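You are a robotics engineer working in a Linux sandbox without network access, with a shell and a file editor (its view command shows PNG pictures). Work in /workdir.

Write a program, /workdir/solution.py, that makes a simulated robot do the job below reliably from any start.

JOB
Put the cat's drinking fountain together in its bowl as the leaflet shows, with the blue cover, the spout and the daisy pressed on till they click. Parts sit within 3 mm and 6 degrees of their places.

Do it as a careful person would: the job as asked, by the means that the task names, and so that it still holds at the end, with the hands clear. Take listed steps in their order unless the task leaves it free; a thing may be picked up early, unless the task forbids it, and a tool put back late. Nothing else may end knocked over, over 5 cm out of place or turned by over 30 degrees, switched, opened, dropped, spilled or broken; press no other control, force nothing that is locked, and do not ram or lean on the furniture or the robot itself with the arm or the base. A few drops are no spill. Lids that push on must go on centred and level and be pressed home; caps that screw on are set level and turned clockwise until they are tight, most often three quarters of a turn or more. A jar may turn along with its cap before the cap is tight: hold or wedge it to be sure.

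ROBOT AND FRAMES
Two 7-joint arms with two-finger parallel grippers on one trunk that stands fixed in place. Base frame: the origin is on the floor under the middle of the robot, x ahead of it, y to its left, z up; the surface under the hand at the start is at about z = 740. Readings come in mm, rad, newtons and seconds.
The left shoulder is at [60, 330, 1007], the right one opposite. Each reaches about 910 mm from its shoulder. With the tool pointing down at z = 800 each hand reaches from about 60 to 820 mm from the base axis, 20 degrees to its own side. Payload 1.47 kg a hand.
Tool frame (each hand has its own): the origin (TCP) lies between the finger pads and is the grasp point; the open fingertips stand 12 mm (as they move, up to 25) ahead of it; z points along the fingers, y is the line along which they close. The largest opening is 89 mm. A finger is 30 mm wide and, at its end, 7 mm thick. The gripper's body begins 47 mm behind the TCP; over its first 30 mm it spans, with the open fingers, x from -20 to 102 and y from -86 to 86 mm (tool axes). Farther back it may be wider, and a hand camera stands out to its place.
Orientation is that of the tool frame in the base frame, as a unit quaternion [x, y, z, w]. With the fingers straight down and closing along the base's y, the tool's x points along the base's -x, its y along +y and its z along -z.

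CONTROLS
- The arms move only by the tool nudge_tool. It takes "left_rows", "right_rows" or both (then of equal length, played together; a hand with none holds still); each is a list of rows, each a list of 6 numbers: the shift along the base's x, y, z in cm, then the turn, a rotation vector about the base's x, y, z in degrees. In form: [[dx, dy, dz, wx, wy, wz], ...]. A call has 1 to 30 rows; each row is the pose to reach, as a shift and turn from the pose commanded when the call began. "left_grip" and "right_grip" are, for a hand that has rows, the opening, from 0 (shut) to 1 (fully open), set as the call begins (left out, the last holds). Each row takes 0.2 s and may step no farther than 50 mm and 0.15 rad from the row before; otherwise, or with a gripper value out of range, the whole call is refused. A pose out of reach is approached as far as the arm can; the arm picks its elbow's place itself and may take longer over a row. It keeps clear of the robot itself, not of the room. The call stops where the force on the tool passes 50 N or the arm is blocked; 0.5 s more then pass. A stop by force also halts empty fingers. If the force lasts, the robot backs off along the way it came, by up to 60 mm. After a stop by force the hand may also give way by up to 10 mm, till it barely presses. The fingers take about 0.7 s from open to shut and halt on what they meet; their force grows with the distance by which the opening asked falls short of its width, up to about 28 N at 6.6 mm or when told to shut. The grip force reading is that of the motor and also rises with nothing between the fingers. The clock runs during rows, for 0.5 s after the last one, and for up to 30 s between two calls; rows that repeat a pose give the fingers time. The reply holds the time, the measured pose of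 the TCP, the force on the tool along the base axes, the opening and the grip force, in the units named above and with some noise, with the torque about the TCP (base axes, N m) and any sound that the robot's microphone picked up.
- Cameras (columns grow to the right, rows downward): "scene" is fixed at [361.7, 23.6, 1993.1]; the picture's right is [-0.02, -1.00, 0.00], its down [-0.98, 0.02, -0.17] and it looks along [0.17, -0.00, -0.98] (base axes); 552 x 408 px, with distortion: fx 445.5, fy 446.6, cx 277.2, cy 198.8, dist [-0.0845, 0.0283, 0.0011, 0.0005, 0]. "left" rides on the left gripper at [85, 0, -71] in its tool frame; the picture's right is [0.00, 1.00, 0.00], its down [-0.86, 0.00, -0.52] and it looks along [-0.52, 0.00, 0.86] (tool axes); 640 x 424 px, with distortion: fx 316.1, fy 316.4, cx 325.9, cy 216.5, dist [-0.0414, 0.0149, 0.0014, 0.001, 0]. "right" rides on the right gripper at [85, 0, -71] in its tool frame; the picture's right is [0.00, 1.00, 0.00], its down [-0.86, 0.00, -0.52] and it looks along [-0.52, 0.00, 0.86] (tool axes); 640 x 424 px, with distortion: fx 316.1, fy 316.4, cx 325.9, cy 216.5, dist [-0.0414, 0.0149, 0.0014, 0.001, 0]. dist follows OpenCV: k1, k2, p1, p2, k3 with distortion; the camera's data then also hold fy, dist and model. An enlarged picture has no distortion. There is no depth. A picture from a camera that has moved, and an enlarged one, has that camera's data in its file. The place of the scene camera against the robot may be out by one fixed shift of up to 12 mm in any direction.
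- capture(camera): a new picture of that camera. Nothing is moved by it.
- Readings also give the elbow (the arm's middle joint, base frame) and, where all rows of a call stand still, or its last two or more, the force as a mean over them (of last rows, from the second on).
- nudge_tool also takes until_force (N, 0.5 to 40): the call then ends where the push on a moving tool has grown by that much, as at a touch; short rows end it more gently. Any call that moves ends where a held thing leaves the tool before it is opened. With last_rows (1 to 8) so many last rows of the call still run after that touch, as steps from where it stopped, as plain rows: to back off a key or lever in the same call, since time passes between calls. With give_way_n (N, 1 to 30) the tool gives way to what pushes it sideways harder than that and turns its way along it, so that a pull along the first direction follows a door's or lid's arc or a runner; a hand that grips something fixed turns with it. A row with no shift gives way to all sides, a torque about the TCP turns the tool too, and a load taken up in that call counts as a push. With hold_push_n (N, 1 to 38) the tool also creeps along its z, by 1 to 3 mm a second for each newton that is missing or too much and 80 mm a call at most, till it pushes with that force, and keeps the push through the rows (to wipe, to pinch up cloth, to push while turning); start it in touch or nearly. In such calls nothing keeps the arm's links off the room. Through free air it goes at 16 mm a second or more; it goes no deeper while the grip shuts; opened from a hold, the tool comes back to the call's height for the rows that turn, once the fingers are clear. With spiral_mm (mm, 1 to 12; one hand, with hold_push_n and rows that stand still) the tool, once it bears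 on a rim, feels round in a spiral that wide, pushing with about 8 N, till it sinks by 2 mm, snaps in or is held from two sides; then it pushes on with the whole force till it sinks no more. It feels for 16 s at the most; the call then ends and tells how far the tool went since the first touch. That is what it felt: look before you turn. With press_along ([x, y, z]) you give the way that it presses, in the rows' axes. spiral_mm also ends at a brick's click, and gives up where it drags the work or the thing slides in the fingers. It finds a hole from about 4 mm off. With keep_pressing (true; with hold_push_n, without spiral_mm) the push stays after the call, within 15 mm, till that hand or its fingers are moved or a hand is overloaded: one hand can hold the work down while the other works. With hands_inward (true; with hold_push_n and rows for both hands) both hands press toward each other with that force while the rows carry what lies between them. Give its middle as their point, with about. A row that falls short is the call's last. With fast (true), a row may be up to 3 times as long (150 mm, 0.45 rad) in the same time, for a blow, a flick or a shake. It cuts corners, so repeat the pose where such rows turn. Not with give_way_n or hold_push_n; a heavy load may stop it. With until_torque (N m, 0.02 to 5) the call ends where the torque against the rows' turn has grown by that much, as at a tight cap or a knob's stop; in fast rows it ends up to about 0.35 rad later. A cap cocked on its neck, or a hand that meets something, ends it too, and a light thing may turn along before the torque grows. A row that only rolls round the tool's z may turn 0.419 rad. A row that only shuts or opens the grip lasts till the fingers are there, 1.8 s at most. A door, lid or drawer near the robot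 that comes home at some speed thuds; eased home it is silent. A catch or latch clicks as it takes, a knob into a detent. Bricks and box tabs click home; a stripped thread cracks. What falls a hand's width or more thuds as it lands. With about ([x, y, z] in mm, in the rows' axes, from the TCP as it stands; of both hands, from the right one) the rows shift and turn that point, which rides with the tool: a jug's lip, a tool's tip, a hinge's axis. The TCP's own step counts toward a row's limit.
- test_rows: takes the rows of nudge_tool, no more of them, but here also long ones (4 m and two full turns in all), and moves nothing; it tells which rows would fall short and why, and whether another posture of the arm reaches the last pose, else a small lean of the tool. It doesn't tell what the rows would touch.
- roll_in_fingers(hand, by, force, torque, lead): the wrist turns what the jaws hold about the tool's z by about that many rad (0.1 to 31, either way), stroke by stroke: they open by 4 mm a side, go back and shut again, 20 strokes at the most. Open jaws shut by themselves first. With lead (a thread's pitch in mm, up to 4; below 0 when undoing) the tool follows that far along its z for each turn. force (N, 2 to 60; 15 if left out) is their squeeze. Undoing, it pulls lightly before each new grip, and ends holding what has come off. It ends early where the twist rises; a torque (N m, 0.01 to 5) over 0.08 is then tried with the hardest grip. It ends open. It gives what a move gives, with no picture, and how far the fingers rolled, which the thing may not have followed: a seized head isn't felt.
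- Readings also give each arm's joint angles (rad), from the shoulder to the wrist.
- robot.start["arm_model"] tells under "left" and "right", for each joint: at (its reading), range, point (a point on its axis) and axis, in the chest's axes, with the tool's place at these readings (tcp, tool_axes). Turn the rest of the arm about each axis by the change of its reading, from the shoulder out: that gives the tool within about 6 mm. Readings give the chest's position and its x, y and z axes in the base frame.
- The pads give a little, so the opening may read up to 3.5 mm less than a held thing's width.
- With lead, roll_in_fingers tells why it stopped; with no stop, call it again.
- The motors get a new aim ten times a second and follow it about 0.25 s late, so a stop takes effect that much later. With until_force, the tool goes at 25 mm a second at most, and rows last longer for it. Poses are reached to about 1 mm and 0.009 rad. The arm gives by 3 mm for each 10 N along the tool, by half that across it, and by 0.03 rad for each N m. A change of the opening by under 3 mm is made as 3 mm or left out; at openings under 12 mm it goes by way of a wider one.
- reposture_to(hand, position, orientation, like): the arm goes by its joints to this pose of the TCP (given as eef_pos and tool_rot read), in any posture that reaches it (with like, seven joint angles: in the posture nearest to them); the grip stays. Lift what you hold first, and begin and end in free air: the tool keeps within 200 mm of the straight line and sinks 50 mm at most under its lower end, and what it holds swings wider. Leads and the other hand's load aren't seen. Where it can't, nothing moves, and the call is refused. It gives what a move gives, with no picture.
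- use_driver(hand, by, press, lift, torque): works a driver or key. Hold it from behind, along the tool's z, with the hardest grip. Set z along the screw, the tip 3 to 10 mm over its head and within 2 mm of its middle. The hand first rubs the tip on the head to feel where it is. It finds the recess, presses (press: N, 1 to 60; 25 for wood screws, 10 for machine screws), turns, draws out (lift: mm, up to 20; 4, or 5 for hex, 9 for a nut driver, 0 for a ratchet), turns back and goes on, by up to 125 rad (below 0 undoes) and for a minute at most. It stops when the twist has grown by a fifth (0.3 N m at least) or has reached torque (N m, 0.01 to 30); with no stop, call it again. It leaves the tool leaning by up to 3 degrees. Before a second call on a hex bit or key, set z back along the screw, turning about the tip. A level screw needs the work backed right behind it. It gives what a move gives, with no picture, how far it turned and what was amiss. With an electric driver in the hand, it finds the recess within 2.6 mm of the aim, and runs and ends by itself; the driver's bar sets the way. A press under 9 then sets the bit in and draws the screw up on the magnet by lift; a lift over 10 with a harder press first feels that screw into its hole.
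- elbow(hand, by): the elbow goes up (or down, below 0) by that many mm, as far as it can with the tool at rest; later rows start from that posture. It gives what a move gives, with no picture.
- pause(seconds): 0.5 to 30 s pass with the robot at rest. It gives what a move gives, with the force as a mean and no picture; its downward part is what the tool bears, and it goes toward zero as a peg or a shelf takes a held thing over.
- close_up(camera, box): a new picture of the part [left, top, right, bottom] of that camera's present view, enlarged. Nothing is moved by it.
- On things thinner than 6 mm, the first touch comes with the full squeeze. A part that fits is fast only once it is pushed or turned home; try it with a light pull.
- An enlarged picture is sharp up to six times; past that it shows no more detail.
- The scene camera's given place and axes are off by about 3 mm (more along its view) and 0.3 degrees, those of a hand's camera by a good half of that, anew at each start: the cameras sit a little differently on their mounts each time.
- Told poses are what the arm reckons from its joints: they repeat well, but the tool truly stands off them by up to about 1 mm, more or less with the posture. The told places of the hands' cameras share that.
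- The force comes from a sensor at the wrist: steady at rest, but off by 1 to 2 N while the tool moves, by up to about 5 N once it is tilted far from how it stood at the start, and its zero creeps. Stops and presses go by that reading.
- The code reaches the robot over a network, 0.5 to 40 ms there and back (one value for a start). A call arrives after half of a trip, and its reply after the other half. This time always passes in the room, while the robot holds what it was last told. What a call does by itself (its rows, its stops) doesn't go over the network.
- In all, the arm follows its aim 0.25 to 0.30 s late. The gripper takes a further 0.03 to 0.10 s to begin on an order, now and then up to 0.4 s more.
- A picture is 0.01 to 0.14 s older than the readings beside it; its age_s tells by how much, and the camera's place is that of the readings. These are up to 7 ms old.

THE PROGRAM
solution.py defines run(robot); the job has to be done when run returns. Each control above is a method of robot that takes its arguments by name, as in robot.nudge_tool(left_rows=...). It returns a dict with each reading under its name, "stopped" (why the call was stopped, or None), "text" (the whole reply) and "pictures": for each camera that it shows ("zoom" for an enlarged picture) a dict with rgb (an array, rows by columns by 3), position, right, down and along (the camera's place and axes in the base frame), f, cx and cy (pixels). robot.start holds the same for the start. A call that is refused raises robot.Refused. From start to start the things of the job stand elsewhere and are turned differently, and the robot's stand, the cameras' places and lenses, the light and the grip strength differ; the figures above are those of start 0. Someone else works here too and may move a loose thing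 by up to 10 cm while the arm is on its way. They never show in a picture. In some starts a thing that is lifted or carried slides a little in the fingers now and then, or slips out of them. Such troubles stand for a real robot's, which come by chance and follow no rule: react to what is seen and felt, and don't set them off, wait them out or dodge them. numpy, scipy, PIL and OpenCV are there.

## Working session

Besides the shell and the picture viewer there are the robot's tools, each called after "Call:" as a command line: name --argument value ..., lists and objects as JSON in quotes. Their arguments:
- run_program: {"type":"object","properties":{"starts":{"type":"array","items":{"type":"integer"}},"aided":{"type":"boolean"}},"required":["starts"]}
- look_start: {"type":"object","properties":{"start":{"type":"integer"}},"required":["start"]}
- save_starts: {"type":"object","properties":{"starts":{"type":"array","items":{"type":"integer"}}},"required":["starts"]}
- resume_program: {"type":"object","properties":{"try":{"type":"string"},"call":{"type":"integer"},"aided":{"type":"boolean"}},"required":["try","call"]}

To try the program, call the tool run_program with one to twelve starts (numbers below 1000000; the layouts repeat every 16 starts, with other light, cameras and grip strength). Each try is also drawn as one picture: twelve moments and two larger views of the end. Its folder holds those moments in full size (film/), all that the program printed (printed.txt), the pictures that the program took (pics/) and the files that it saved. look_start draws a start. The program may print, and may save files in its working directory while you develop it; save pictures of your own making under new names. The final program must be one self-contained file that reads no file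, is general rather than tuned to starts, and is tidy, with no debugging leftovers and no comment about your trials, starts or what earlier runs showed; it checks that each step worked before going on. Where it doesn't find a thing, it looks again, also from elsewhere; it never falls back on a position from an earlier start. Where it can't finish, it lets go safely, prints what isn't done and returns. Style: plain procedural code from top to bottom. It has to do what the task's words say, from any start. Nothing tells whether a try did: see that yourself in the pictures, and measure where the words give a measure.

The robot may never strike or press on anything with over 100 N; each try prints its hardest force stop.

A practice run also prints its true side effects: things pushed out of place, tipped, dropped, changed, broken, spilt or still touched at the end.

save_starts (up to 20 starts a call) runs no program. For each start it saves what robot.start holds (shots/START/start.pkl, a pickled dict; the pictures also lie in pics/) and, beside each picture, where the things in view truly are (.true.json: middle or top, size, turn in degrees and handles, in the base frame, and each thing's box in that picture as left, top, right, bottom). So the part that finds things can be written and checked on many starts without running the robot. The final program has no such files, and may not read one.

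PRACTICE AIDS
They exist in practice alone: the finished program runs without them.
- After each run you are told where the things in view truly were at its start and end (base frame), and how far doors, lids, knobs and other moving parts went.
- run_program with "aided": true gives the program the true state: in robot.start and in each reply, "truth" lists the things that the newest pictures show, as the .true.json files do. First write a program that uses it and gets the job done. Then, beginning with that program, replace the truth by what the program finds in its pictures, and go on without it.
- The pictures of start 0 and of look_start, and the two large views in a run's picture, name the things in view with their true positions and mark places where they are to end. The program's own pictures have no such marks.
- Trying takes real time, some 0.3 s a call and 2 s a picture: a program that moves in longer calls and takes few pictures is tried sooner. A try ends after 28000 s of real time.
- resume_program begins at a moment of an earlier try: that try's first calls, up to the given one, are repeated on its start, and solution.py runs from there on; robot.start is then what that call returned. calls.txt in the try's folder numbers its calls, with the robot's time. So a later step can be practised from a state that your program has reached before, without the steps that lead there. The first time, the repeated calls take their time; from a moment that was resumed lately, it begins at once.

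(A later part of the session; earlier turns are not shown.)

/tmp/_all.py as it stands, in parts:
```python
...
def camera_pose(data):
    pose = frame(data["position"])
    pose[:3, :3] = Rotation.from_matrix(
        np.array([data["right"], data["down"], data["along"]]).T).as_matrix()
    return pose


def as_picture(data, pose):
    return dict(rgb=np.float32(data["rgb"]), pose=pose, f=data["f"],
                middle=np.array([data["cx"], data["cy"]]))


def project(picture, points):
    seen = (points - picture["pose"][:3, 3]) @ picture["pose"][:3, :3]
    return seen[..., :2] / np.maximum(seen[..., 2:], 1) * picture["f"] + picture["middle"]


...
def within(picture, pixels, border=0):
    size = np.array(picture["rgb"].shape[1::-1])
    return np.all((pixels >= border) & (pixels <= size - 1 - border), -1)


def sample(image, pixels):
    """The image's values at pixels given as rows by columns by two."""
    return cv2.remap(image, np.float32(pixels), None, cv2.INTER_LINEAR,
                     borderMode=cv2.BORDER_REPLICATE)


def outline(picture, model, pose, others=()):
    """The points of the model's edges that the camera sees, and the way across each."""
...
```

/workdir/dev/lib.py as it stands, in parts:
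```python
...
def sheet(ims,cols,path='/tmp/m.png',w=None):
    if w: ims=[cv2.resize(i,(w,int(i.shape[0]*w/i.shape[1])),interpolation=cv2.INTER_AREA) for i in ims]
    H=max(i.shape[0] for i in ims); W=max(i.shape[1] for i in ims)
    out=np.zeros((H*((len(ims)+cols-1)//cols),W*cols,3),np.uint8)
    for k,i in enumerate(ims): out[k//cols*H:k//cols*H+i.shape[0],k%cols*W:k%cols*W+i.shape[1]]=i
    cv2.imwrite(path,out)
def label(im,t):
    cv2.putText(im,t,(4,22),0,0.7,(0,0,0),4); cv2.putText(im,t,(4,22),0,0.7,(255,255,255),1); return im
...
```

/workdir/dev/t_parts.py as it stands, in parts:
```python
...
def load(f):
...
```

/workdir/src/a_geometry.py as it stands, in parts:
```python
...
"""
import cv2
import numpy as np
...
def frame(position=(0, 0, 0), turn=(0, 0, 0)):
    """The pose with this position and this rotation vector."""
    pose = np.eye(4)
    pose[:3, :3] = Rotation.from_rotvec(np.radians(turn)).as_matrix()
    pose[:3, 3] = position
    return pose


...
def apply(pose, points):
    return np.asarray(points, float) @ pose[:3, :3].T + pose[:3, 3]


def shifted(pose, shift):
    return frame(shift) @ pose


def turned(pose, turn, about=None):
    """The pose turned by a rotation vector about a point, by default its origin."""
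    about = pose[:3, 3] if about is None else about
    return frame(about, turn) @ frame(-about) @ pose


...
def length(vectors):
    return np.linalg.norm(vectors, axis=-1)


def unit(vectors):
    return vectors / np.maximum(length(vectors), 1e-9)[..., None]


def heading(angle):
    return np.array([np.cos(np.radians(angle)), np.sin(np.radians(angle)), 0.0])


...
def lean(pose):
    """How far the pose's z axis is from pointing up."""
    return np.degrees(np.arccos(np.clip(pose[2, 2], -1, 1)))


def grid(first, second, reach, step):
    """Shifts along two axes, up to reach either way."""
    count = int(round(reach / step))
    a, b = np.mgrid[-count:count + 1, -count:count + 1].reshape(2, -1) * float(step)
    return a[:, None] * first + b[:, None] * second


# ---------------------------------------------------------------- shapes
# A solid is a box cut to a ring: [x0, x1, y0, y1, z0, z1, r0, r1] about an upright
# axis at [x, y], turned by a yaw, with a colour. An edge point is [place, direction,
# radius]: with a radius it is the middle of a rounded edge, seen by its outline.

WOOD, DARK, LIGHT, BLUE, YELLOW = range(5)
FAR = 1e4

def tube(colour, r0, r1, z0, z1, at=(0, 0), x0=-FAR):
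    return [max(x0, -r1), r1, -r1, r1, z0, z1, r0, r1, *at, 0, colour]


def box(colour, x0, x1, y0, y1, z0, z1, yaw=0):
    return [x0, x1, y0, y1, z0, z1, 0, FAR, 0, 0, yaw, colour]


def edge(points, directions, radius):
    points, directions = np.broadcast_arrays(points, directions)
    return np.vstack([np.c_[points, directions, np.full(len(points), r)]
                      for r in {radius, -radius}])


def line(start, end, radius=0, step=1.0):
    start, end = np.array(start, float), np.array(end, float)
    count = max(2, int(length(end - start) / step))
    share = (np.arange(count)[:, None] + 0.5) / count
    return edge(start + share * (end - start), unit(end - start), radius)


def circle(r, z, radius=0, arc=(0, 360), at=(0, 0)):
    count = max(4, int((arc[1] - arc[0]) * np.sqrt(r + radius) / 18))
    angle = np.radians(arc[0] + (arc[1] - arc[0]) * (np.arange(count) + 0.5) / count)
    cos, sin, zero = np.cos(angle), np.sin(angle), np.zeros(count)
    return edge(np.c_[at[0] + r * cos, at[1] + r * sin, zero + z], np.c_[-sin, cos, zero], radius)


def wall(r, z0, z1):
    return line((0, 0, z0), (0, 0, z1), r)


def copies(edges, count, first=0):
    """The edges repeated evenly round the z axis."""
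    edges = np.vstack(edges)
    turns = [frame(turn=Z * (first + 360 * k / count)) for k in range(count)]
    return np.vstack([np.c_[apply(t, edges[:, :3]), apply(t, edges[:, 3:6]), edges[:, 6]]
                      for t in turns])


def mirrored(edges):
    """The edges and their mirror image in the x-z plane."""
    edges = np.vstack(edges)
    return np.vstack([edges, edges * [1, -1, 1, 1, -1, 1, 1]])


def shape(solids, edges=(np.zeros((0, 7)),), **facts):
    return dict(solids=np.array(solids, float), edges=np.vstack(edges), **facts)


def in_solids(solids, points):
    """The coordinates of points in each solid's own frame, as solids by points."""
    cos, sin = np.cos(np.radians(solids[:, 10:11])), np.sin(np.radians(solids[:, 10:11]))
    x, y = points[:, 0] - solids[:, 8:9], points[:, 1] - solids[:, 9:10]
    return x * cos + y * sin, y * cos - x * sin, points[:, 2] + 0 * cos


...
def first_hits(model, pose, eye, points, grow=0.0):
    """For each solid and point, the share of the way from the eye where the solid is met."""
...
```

View /tmp/m.png

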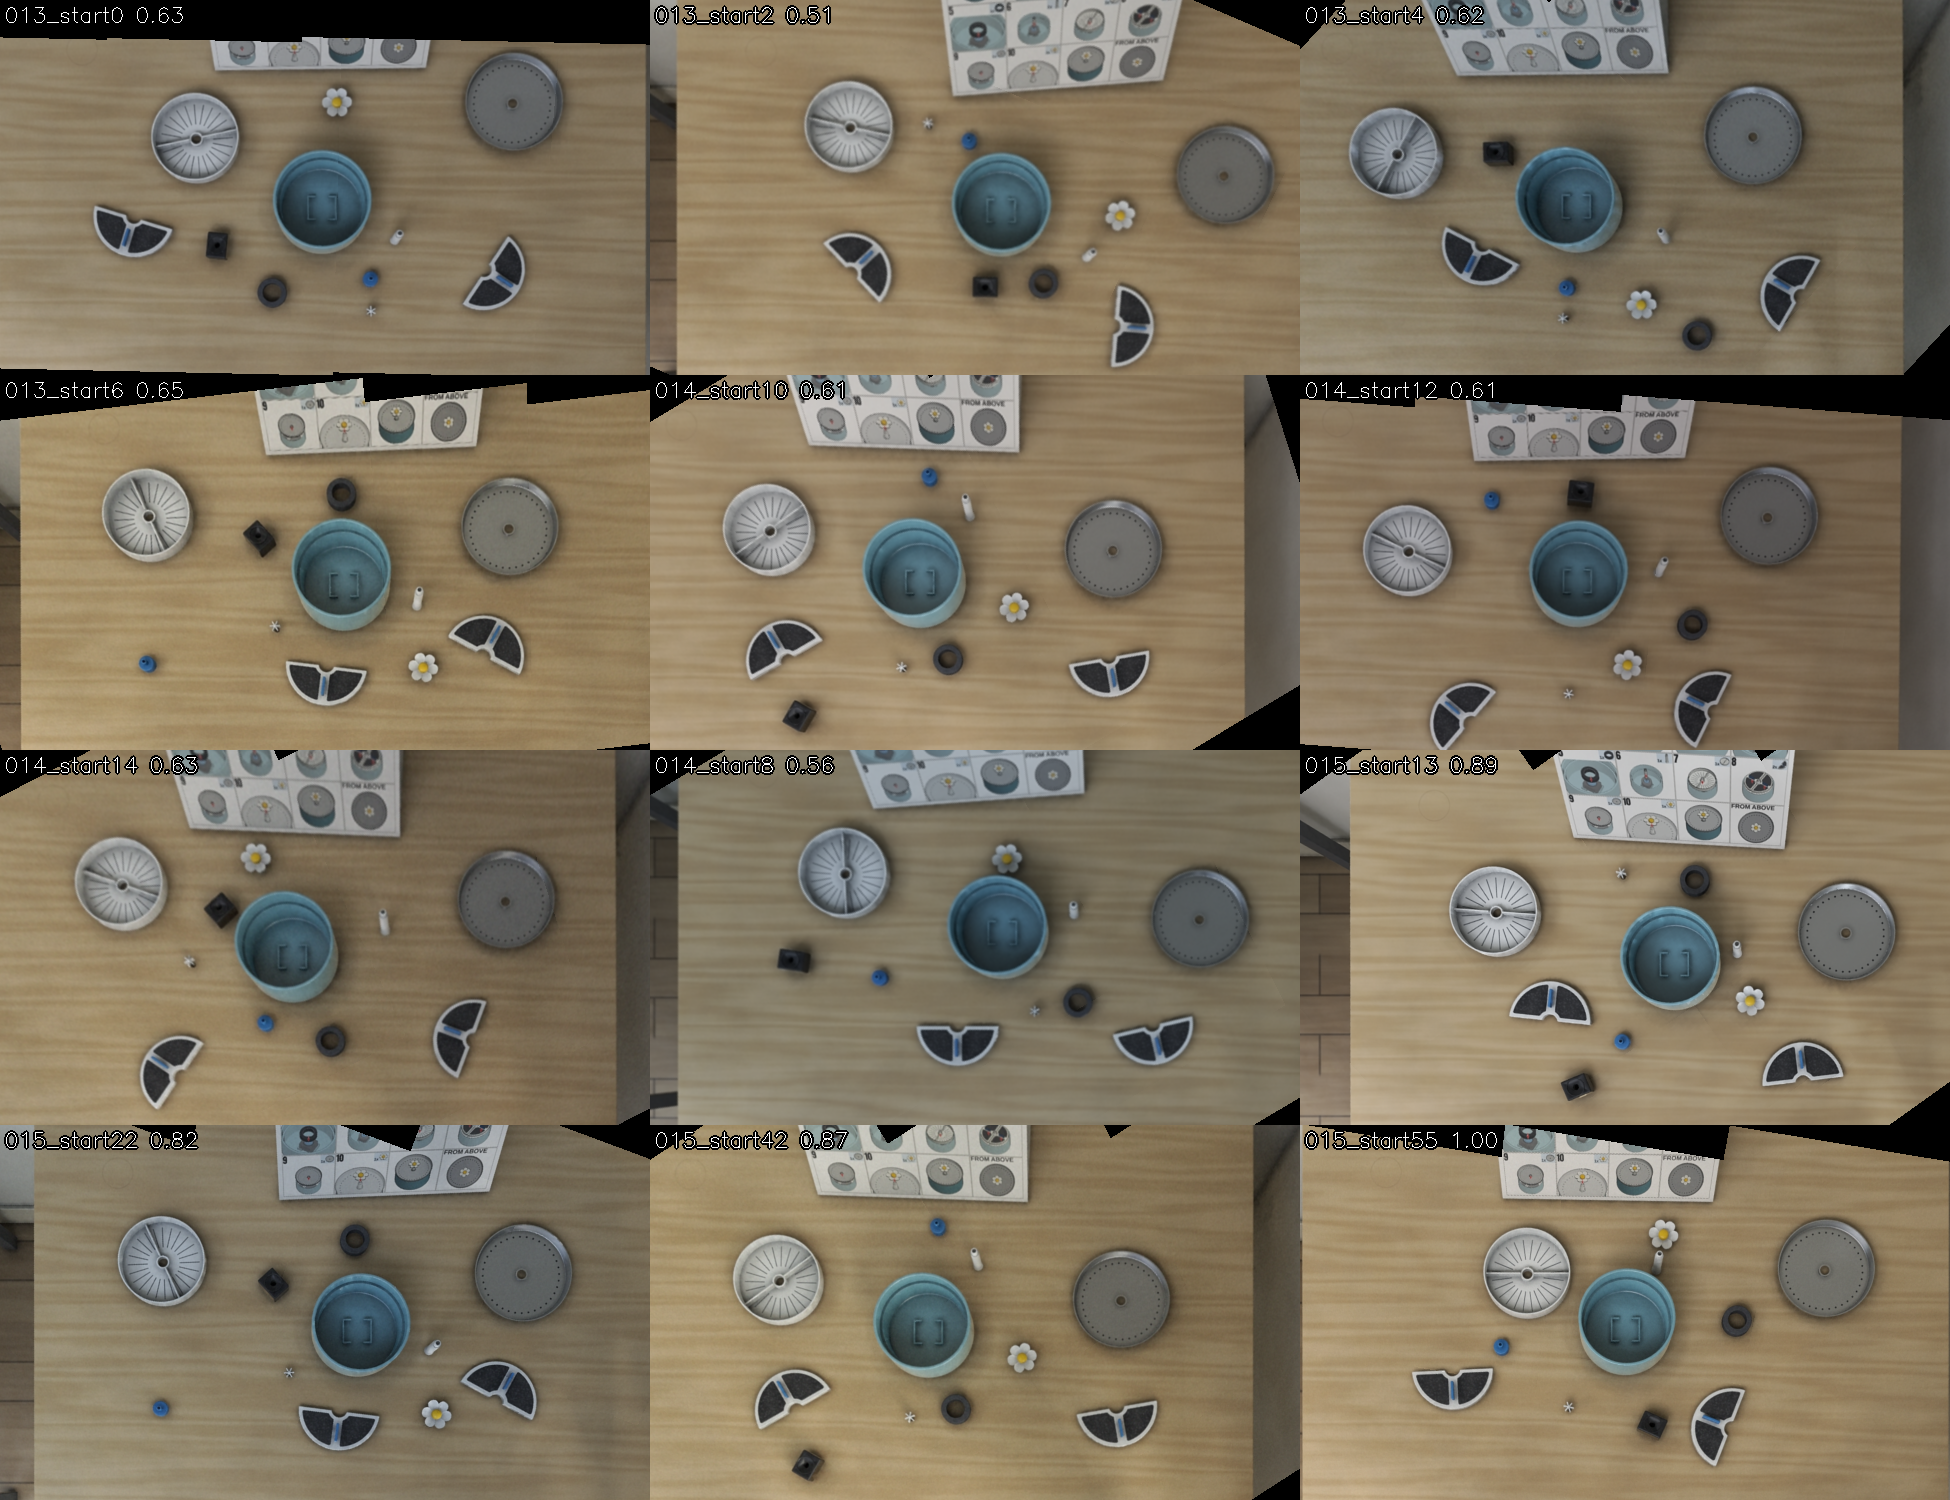

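```bash
cd /workdir; python3 - <<'E'
s=open('src/a_geometry.py').read()
s=s.replace('''def tube(colour, r0, r1, z0, z1, at=(0, 0), x0=-FAR):
    return [max(x0, -r1), r1, -r1, r1, z0, z1, r0, r1, *at, 0, colour]


def box(colour, x0, x1, y0, y1, z0, z1, yaw=0):
    return [x0, x1, y0, y1, z0, z1, 0, FAR, 0, 0, yaw, colour]
''','''def tube(colour, r0, r1, z0, z1, x0=-FAR, y0=-FAR, yaw=0):
    return [max(x0, -r1), r1, max(y0, -r1), r1, z0, z1, r0, r1, yaw, colour]


def box(colour, x0, x1, y0, y1, z0, z1, yaw=0):
    return [x0, x1, y0, y1, z0, z1, 0, FAR, yaw, colour]
''')
s=s.replace('''# A solid is a box cut to a ring: [x0, x1, y0, y1, z0, z1, r0, r1] about an upright
# axis at [x, y], turned by a yaw, with a colour. An edge point is [place, direction,
# radius]: with a radius it is the middle of a rounded edge, seen by its outline.''','''# A solid is a box cut to a ring round the z axis, [x0, x1, y0, y1, z0, z1, r0, r1],
# turned by a yaw and with a colour. An edge point is [place, direction, radius]:
# with a radius it is the middle of a rounded edge, which is seen by its outline.''')
s=s.replace('''    cos, sin = np.cos(np.radians(solids[:, 10:11])), np.sin(np.radians(solids[:, 10:11]))
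    x, y = points[:, 0] - solids[:, 8:9], points[:, 1] - solids[:, 9:10]
    return x * cos + y * sin, y * cos - x * sin, points[:, 2] + 0 * cos''','''    cos, sin = np.cos(np.radians(solids[:, 8:9])), np.sin(np.radians(solids[:, 8:9]))
    x, y, z = points.T
    return x * cos + y * sin, y * cos - x * sin, z + 0 * cos''')
s=s.replace('''def circle(r, z, radius=0, arc=(0, 360), at=(0, 0)):''','''def circle(r, z, radius=0, arc=(0, 360), x=0, stretch=1):''')
s=s.replace('''    return edge(np.c_[at[0] + r * cos, at[1] + r * sin, zero + z], np.c_[-sin, cos, zero], radius)''','''    return edge(np.c_[x + stretch * r * cos, r * sin, zero + z],
                unit(np.c_[-stretch * sin, cos, zero]), radius)''')
open('src/a_geometry.py','w').write(s)
E
cat > src/b_models.py <<'E'


# ---------------------------------------------------------------- the gripper

DOWN = frame(turn=180 * Y)
FULLY_OPEN = 88.8


def tip(gap):
    """How far the fingertips stand ahead of the TCP at this opening."""
    return np.sqrt(55.2 ** 2 - (gap - 18.2) ** 2 / 4) - 29.9


def pair(x, y0, y1, z0, z1):
    return [box(DARK, -x, x, y0, y1, z0, z1), box(DARK, -x, x, -y1, -y0, z0, z1)]


def fingers(gap):
    """Both fingers with their links, in the tool frame."""
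    y, z = 0.506 * gap, tip(gap)
    solids = (pair(13, y, y + 7, z - 41, z) + pair(16, y, y + 7, z - 41, z - 2)
              + pair(8, y, y + 14, z - 41, z - 11) + pair(17, y, y + 26, z - 60, z - 36))
    return shape(solids, [mirrored([
        line((12.8, y + 2.5, z - 3.2), (12.8, y + 6.3, z - 3.2), 3.2, 0.3),
        line((16, y + 7.05, z - 3), (16, y + 7.05, z - 19), 0, 0.7),
        line((7.8, y + 14.15, z - 13), (7.8, y + 14.15, z - 23), 0, 0.7),
        line((7.8, y + 10, z - 11.1), (7.8, y + 13, z - 11.1), 0, 0.3),
        line((-11, y, z - 0.9), (11, y, z - 0.9)),
        line((-14.85, y, z - 5), (-14.85, y, z - 30)),
        line((14.85, y, z - 5), (14.85, y, z - 30))])])


@functools.cache
def hand_points(gap):
    """Points on the skin of the whole gripper, its camera included."""
    knuckle = 54 + 0.37 * gap
    solids = [*fingers(gap)["solids"], *pair(17, knuckle - 22, knuckle, -70, -36),
              box(DARK, -30, 30, -52, 52, -80, -47), box(DARK, -40, 40, -52, 52, -190, -80),
              box(DARK, -57, -32, -17, 17, -119, -83), box(DARK, 74, 106, -14, 14, -98, -66),
              box(DARK, 40, 86, -10, 10, -125, -92)]
    points = []
    for solid in solids:
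        ends = np.reshape(solid[:6], (3, 2))
        step = 7 if ends[2, 1] > -30 else 13
        axes = [np.linspace(low, high, int((high - low) / step) + 2) for low, high in ends]
        block = np.stack(np.meshgrid(*axes), -1).reshape(-1, 3)
        points.append(block[np.isclose(block[:, :, None], ends).any((1, 2))])
    return np.vstack(points)


# ---------------------------------------------------------------- the parts
# Each stands on the origin of its frame and looks the same again after a turn by its
# period. Seat is its height over the table when it is in place, and entry how far over
# the seat it first meets the other parts.

def grip(point, yaw, width, depth, ask=0, spare=8, roll=0):
    """A hold on this point, that deep in the fingers, which close along y turned by yaw."""
    return dict(pose=frame(point, yaw * Z) @ frame(turn=roll * X) @ DOWN,
                width=width, depth=depth, ask=ask, open=width + 2 * spare)


BOWL = shape(
    [tube(BLUE, 87.2, 91.8, 60, 89), tube(BLUE, 76, 90, 0, 60), tube(BLUE, 0, 80, 0, 8),
     *[box(BLUE, 26.2, 28.9, -23.9, 23.9, 8, 15.4, yaw) for yaw in (0, 180)]],
    [circle(89.5, 88.1, 2.4),
     copies([line((26.2, -21, 15.5), (26.2, 21, 15.5), 0, 2),
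             line((28.9, -24, 15.5), (28.9, 24, 15.5), 0, 2),
             mirrored([line((12.2, 21.15, 15.5), (26, 21.15, 15.5)),
                       line((12.2, 23.9, 15.5), (29, 23.9, 15.5)),
                       line((12.2, 21.15, 15.5), (12.2, 23.9, 15.5))])], 2)],
    period=180, radius=92, height=90)

MOTOR = shape(
    [box(DARK, -24.6, 24.6, -17.3, 17.3, 2, 28.5), box(DARK, -22.3, 22.3, -19.6, 19.6, 2, 28.5),
     box(DARK, -22.3, 22.3, -17.3, 17.3, 0, 29.8), tube(DARK, 15.65, 17.6, 29, 33)],
    [copies([*[line((-22, 17.2, z), (22, 17.2, z), 2.65, 2) for z in (3, 27.5)],
             *[line((22.25, -17, z), (22.25, 17, z), 2.65, 2) for z in (3, 27.5)],
             *[line((22.25, y, 3), (22.25, y, 27), 2.65, 2) for y in (-17.2, 17.2)]], 2),
     circle(17.6, 33), circle(15.65, 33), circle(15.65, 30.1), circle(6.2, 30.1)],
    period=180, radius=32, height=33, seat=8, entry=8,
    grips=[grip((0, 0, 22), 90, 50, 9), grip((0, 0, 22), 0, 40, 9)])

ROTOR = shape(
    [tube(DARK, 0, 5.45, 0, 16), tube(LIGHT, 0, 2.7, 16, 26),
     *[box(LIGHT, -10, 10, -1, 1, 16, 23.9, yaw) for yaw in (0, 60, 120)]],
    [wall(5.45, 1, 15), circle(5.45, 0.1),
     copies([mirrored([line((3.5, 1, 23.9), (9.5, 1, 23.9), 0, 0.8),
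                       line((10, 1, 17), (10, 1, 23.4), 0, 1.2)]),
             line((10, -0.5, 23.9), (10, 0.5, 23.9))], 6)],
    period=60, radius=10, height=26, seat=22, entry=19,
    grips=[grip((0, 0, 21.5), 0, 18.3, 4.5)])

COVER = shape(
    [tube(BLUE, 0, 15, 0, 13.5), tube(BLUE, 0, 13.5, 0, 15), tube(BLUE, 0, 5, 15, 26),
     tube(BLUE, 0, 4, 15, 27)],
    [circle(15, 0), wall(15, 1, 13), circle(15, 13.5), circle(5.1, 15.1), wall(5, 16, 25),
     circle(5, 26), circle(4, 27), circle(2.95, 27)],
    period=0, radius=15, height=27, seat=38, entry=10,
    grips=[grip((0, 0, 10.5), 0, 29.6, 4.5)])

FOAM = shape(
    [tube(DARK, 18.6, 29, 2, 16), tube(DARK, 18.6, 27, 0, 17.9)],
    [circle(27.1, 2, 1.95), wall(29.05, 3, 15), circle(27.1, 16, 1.95), circle(18.6, 17.9),
     circle(18.6, 0)],
    period=0, radius=29, height=18, seat=38, entry=15, soft=True,
    grips=[grip((0, 0, 11), 0, 58, 6, ask=54)])

SPOUT = shape(
    [tube(LIGHT, 0, 9.55, 0, 5), tube(LIGHT, 0, 8.05, 0, 67.8), tube(LIGHT, 0, 6, 60, 76.8),
     tube(LIGHT, 0, 5, 60, 77.8)],
    [circle(9.55, 0), wall(9.55, 1, 5), line((0, 0, 10), (0, 0, 66), 8.05, 1.5), circle(8.05, 67.8),
     wall(6, 69, 76), circle(5.05, 77.8), circle(3.9, 77.8)],
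    period=0, radius=10, height=78, seat=53, entry=12,
    grips=[grip((0, 0, 56), 0, 16.1, 9)])

TRAY = shape(
    [tube(LIGHT, 83, 85.6, 0, 26), tube(LIGHT, 10, 83, 0, 3), tube(LIGHT, 10, 13, 0, 11.8),
     *[box(LIGHT, -1.5, 1.5, 12, 83, 0, 16.6, yaw) for yaw in (0, 180)]],
    [circle(85.7, 26), circle(83, 26), circle(85.4, 0), circle(13.05, 11.8), circle(10, 11.8),
     copies([line((x, 15, 16.6), (x, 80, 16.6)) for x in (-1.5, 1.5)], 2),
     copies([line((30, y, 3.2), (66, y, 3.2), 0, 12) for y in (-0.7, 0.7)], 24, 7.5)],
    period=180, radius=86, height=26, seat=60, entry=71,
    grips=[grip((0, y, 12), 90, 2.8, 6, spare=6) for y in (33, -33)]
    + [grip(84.3 * heading(yaw) + 19 * Z, yaw + side, 2.6, 8, spare=6)
       for yaw in range(-60, 61, 30) for side in (-90, 90)])

FILTER = shape(
    [tube(LIGHT, 15.6, 81.1, 0, 9.2, 3.2), box(BLUE, 25, 60, -2, 2, 9, 23.3),
     tube(DARK, 23, 74.4, 9, 10.7, 10, 8.9), tube(DARK, 23, 74.4, 9, 10.7, 8.9, 10, -90)],
    [mirrored([circle(81.15, 9.2, 0, (0, 86)), circle(81.15, 0, 0, (0, 86)),
               *[line((3.2, 18, z), (3.2, 78, z), 0, 3) for z in (0, 9.2)],
               circle(15.6, 9.2, 0, (0, 70)), circle(74.45, 10.7, 0, (10, 78)),
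               line((9.95, 24, 10.7), (9.95, 68, 10.7), 0, 2),
               line((24, 8.9, 10.7), (68, 8.9, 10.7), 0, 2),
               line((27, 2.05, 23.2), (58, 2.05, 23.2), 0, 2)])],
    period=360, radius=81, height=24, seat=63, entry=23,
    grips=[grip((42, 0, 18.5), yaw, 4.4, 6, spare=6) for yaw in (0, 180)])

DISH = shape(
    [tube(LIGHT, 9, 90, 0, 2.5), tube(LIGHT, 9, 11.9, 0, 5.7), tube(LIGHT, 90.5, 92, 2, 8),
     tube(LIGHT, 93.5, 95, 8, 13), tube(LIGHT, 94.7, 96.2, 13, 15.8)],
    [circle(96.2, 15.85), circle(88.3, 2.5), circle(11.9, 5.7), circle(9, 5.7)],
    period=0, radius=96, height=16, seat=90, entry=41,
    grips=[grip((92.8, 0, 10), 90 * side, 4, 6, spare=4.5, roll=22 * side) for side in (-1, 1)])

DAISY = shape(
    [tube(DARK, 0, 10, 0, 13), tube(LIGHT, 10, 16, 13, 17.3), tube(LIGHT, 16, 24, 17, 21.5),
     *[box(LIGHT, 20, 27.5, -6, 6, 20, 21.8, yaw) for yaw in range(30, 360, 60)],
     tube(YELLOW, 0, 9.6, 13, 22), tube(YELLOW, 0, 7.5, 13, 25.8)],
    [copies([circle(9.6, 22, 0, (-85, 85), 21.8, 0.77)], 6, 30), circle(10.1, 17.4),
     circle(3, 21, 6.8)],
    period=60, radius=29, height=28, seat=121, entry=10, soft=True,
    grips=[grip((0, 0, 25), yaw, 19.6, 2.7, ask=17, spare=5) for yaw in (0, 30)])

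MODELS = {"bowl": BOWL, "motor": MOTOR, "rotor": ROTOR, "cover": COVER, "foam ring": FOAM,
          "spout": SPOUT, "tray": TRAY, "first filter": FILTER, "second filter": FILTER,
          "dish": DISH, "daisy": DAISY}
TABLE = 740.0
E
sed -i 's/^import cv2$/import functools\n\nimport cv2/' src/a_geometry.py
cat > src/d_spot.py <<'E'


# ---------------------------------------------------------------- finding things by colour

def plan_view(pictures):
    """Pictures from one place, joined to a view straight down on the table at 1 px a mm."""
    eye = pictures[0]["pose"][:3, 3]
    x, y = np.mgrid[1020:270:-1, 680:-680:-1]
    rgb, seen = np.zeros(x.shape + (3,), np.float32), np.zeros(x.shape, bool)
    for picture in pictures:
        pixels = project(picture, np.dstack([x, y, 0 * x + TABLE]))
        inside = within(picture, pixels)
        rgb[inside], seen = sample(picture["rgb"], pixels)[inside], seen | inside
    pose = frame(eye, 180 * unit(X - Y))
    return dict(rgb=rgb, seen=seen, pose=pose, f=eye[2] - TABLE,
                middle=np.array([680 - eye[1], 1020 - eye[0]]))


def ramp(value, low, high):
    return np.clip((value - low) / (high - low), 0, 1)


def colour_shares(view):
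    """For each colour, how much each pixel looks like it, judged against the wood."""
    logs = np.log(cv2.GaussianBlur(view["rgb"], (0, 0), 0.7) + 6)
    tints = np.dstack([logs[..., 2] - logs[..., 0], logs[..., 1]])
    usual = np.median(tints[view["seen"]], 0)
    plain = np.float32(view["seen"] & np.all(np.abs(tints - usual) < [0.15, 0.4], -1))[..., None]
    sums = cv2.blur(np.float32(np.dstack([(tints - usual) * plain, plain])), (121, 121))
    blueness, light = np.moveaxis(tints - usual - sums[..., :2] / (sums[..., 2:] + 0.02), -1, 0)
    blue = ramp(blueness, 0.55, 0.75)
    yellow = ramp(blueness, -0.25, -0.5)
    dark = ramp(light, -0.45, -0.7) * (1 - blue)
    pale = ramp(blueness, 0.08, 0.2) * (1 - blue - dark)
    wood = np.clip(1 - blue - yellow - dark - pale, 0, 1)
    shares = np.float32([wood, dark, pale, blue, yellow]) * view["seen"]
    shares[WOOD] += ~view["seen"]
    return shares


def footprint(view, model, pose, step, border):
    """Points that the camera would see of the thing and of the table round it, with colours."""
    eye = view["pose"][:3, 3]
    middle = apply(pose, model["height"] / 2 * Z)
    rays = middle + grid(X, Y, np.hypot(model["radius"], model["height"] / 2) + border, step) - eye
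    rays *= (TABLE - eye[2]) / rays[:, 2:]
    hits = first_hits(model, pose, eye, eye + rays)
    way = hits.min(0)
    side = int(round(np.sqrt(len(way))))
    apart = cv2.distanceTransform(np.uint8(way > 1.1).reshape(side, side), cv2.DIST_L2, 3).ravel()
    keep = (way <= 1.1) | ((apart * step > 0.3 * border) & (apart * step <= border))
    colours = np.where(way <= 1.1, model["solids"][hits.argmin(0), 9], WOOD)
    return (eye + rays * np.minimum(way, 1)[:, None])[keep], colours[keep].astype(int)


def colour_match(view, shares, model, pose, shifts):
    """How well the thing's colours agree with the view at each shift, from 0 to 1."""
    size = model["radius"]
    points, colours = footprint(view, model, pose, 0.8 + size / 16, 5 + size / 12)
    logs = []
    for colour in np.unique(colours):
        some = points[colours == colour]
        if len(some) >= 0.02 * len(points):
            some = some[np.random.default_rng(0).permutation(len(some))[:70]]
            pixels = project(view, some + shifts[:, None])
            logs.append(np.log(sample(shares[colour], pixels).mean(1) + 0.01))
    return np.exp(np.mean(logs, 0))


def turns_of(model, pose, step):
    """The pose turned about the vertical in steps, as far as that makes a difference."""
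    period = model["period"] if lean(pose) < 5 or lean(pose) > 175 else 360
    return [turned(pose, angle * Z) for angle in np.arange(0, period or 1, step)]


def spot(view, shares, model, rests):
    """The best match for a thing that rests in one of these ways, and its pose."""
    step, best = 1 + model["radius"] / 12, (0.0, None)
    solid = cv2.blur(1 - shares[WOOD], (int(2 * model["radius"]),) * 2)
    cell = grid(X, Y, 75, step)
    for corner in grid(X, Y, 600, 150) + [645, 0, TABLE]:
        for rest in rests:
            pixels = project(view, apply(rest, model["height"] / 2 * Z) + corner + cell)
            filled = sample(solid, pixels[:, None])[:, 0] * within(view, pixels)
            shifts = cell[(filled > 0.15) & (filled < 0.97)]
            for pose in turns_of(model, shifted(rest, corner), 20) if len(shifts) else ():
                scores = colour_match(view, shares, model, pose, shifts)
                if scores.max() > best[0]:
                    best = scores.max(), shifted(pose, shifts[scores.argmax()])
    if best[1] is not None:
        shifts, rough = grid(X, Y, step, step / 3), best[1]
        for angle in range(-12, 13, 4) if model["period"] or lean(rough) > 5 else (0,):
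            scores = colour_match(view, shares, model, turned(rough, angle * Z), shifts)
            if scores.max() > best[0]:
                best = scores.max(), shifted(turned(rough, angle * Z), shifts[scores.argmax()])
    return best


def blank_out(view, shares, model, pose):
    """Take a known thing out of the colours, so that no other is looked for there."""
    points, colours = footprint(view, model, pose, 1.5, 0)
    mask = np.zeros(shares[0].shape, np.uint8)
    cv2.fillConvexPoly(mask, cv2.convexHull(np.int32(project(view, points))), 1)
    mask = cv2.dilate(mask, np.ones((7, 7))) > 0
    shares[:, mask] = np.float32([0.9, 0.1, 0.1, 0.1, 0.1])[:, None]
E
cat > dev/t_spot.py <<'E'
exec(open('/workdir/dev/lib.py').read())
import time
NAMES={'bowl':'fountain bowl','dish':'drinking dish','tray':'filter tray','first filter':'carbon filter','second filter':'carbon filter','daisy':'plastic daisy','foam ring':'foam ring','motor':'cordless pump motor','cover':'rotor cover','spout':'riser spout','rotor':'pump rotor'}
def true_pose(t):
    T=frame([t['centre'][0],t['centre'][1],t['foot_top_z'][0]],Z*t['yaw'])
    return T@frame([-42,0,0]) if 'carbon' in t['name'] else T
ims=[]
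for f in sorted(glob.glob('runs/01[345]*/data.pkl'))[int(sys.argv[1])::int(sys.argv[2])]:
    d=pickle.load(open(f,'rb')); T=d['truth']+[t for t in d['start']['truth'] if 'bowl' in t['name']]; t0=time.time()
    view=plan_view([as_picture(t,camera_pose(t)) for t in d['tiles']]); sh=colour_shares(view)
    col=np.einsum('kij,kc->ijc',sh,np.array([[60,110,150],[0,0,0],[255,255,255],[255,100,0],[0,255,255]])); ims.append(label(np.uint8(np.clip(col,0,255)).copy(),f[5:-9]))
    out=[]
    for n in NAMES:
        s,P=spot(view,sh,MODELS[n],[np.eye(4)]); blank_out(view,sh,MODELS[n],P)
        e=min([length((P-true_pose(t))[:2,3]) for t in T if t['name']==NAMES[n]] or [-1])
        s2,_=spot(view,sh,MODELS[n],[np.eye(4)]) if '-2' in sys.argv else (0,0)
        out.append(f'{n[:4]} {s:.2f}/{s2:.2f} {e:.0f}')
    print(f[8:-9],{t['foot_top_z'][0] for t in T},'%.0fs'%(time.time()-t0),'|'.join(out))
sheet(ims,2,w=900)
E
python3 dev/t_spot.py 0 4 -2
```

```text
_start0 {740.0} 11s bowl 0.83/0.25 11|dish 0.94/0.91 641|tray 0.76/0.65 635|firs 0.93/0.87 7|seco 0.87/0.42 8|dais 0.82/0.37 8|foam 0.70/0.66 7|moto 0.88/0.66 8|cove 0.89/0.31 7|spou 0.99/0.87 8|roto 0.50/0.41 867
_start4 {740.0} 12s bowl 0.71/0.47 66|dish 0.89/0.94 11|tray 0.86/0.65 6|firs 0.90/0.91 11|seco 0.91/0.48 6|dais 0.74/0.34 8|foam 0.74/0.72 530|moto 0.78/0.66 540|cove 0.86/0.67 6|spou 0.99/0.70 8|roto 0.82/0.68 7
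_start10 {740.0} 10s bowl 0.76/0.26 11|dish 0.91/0.92 11|tray 0.95/0.69 13|firs 0.93/0.93 10|seco 0.93/0.45 9|dais 0.82/0.29 9|foam 0.72/0.71 9|moto 0.88/0.47 9|cove 0.86/0.33 10|spou 1.00/0.79 10|roto 0.79/0.50 9
_start14 {740.0} 12s bowl 0.74/0.29 18|dish 0.94/0.90 778|tray 0.78/0.64 762|firs 0.96/0.91 12|seco 0.91/0.47 13|dais 0.77/0.35 15|foam 0.77/0.75 349|moto 0.77/0.61 323|cove 0.89/0.40 14|spou 0.98/0.74 16|roto 0.81/0.55 14
_start13 {740.0} 12s bowl 0.76/0.31 8|dish 0.92/0.88 696|tray 0.72/0.65 679|firs 0.90/0.94 9|seco 0.94/0.42 9|dais 0.80/0.35 10|foam 0.69/0.69 478|moto 0.81/0.77 492|cove 0.88/0.32 10|spou 0.99/0.73 9|roto 0.90/0.48 10
_start42 {740.0} 13s bowl 0.72/0.24 10|dish 0.93/0.89 672|tray 0.75/0.63 672|firs 0.92/0.92 9|seco 0.92/0.43 8|dais 0.82/0.33 10|foam 0.75/0.67 307|moto 0.76/0.71 322|cove 0.92/0.31 9|spou 1.00/0.75 8|roto 0.55/0.48 8
```

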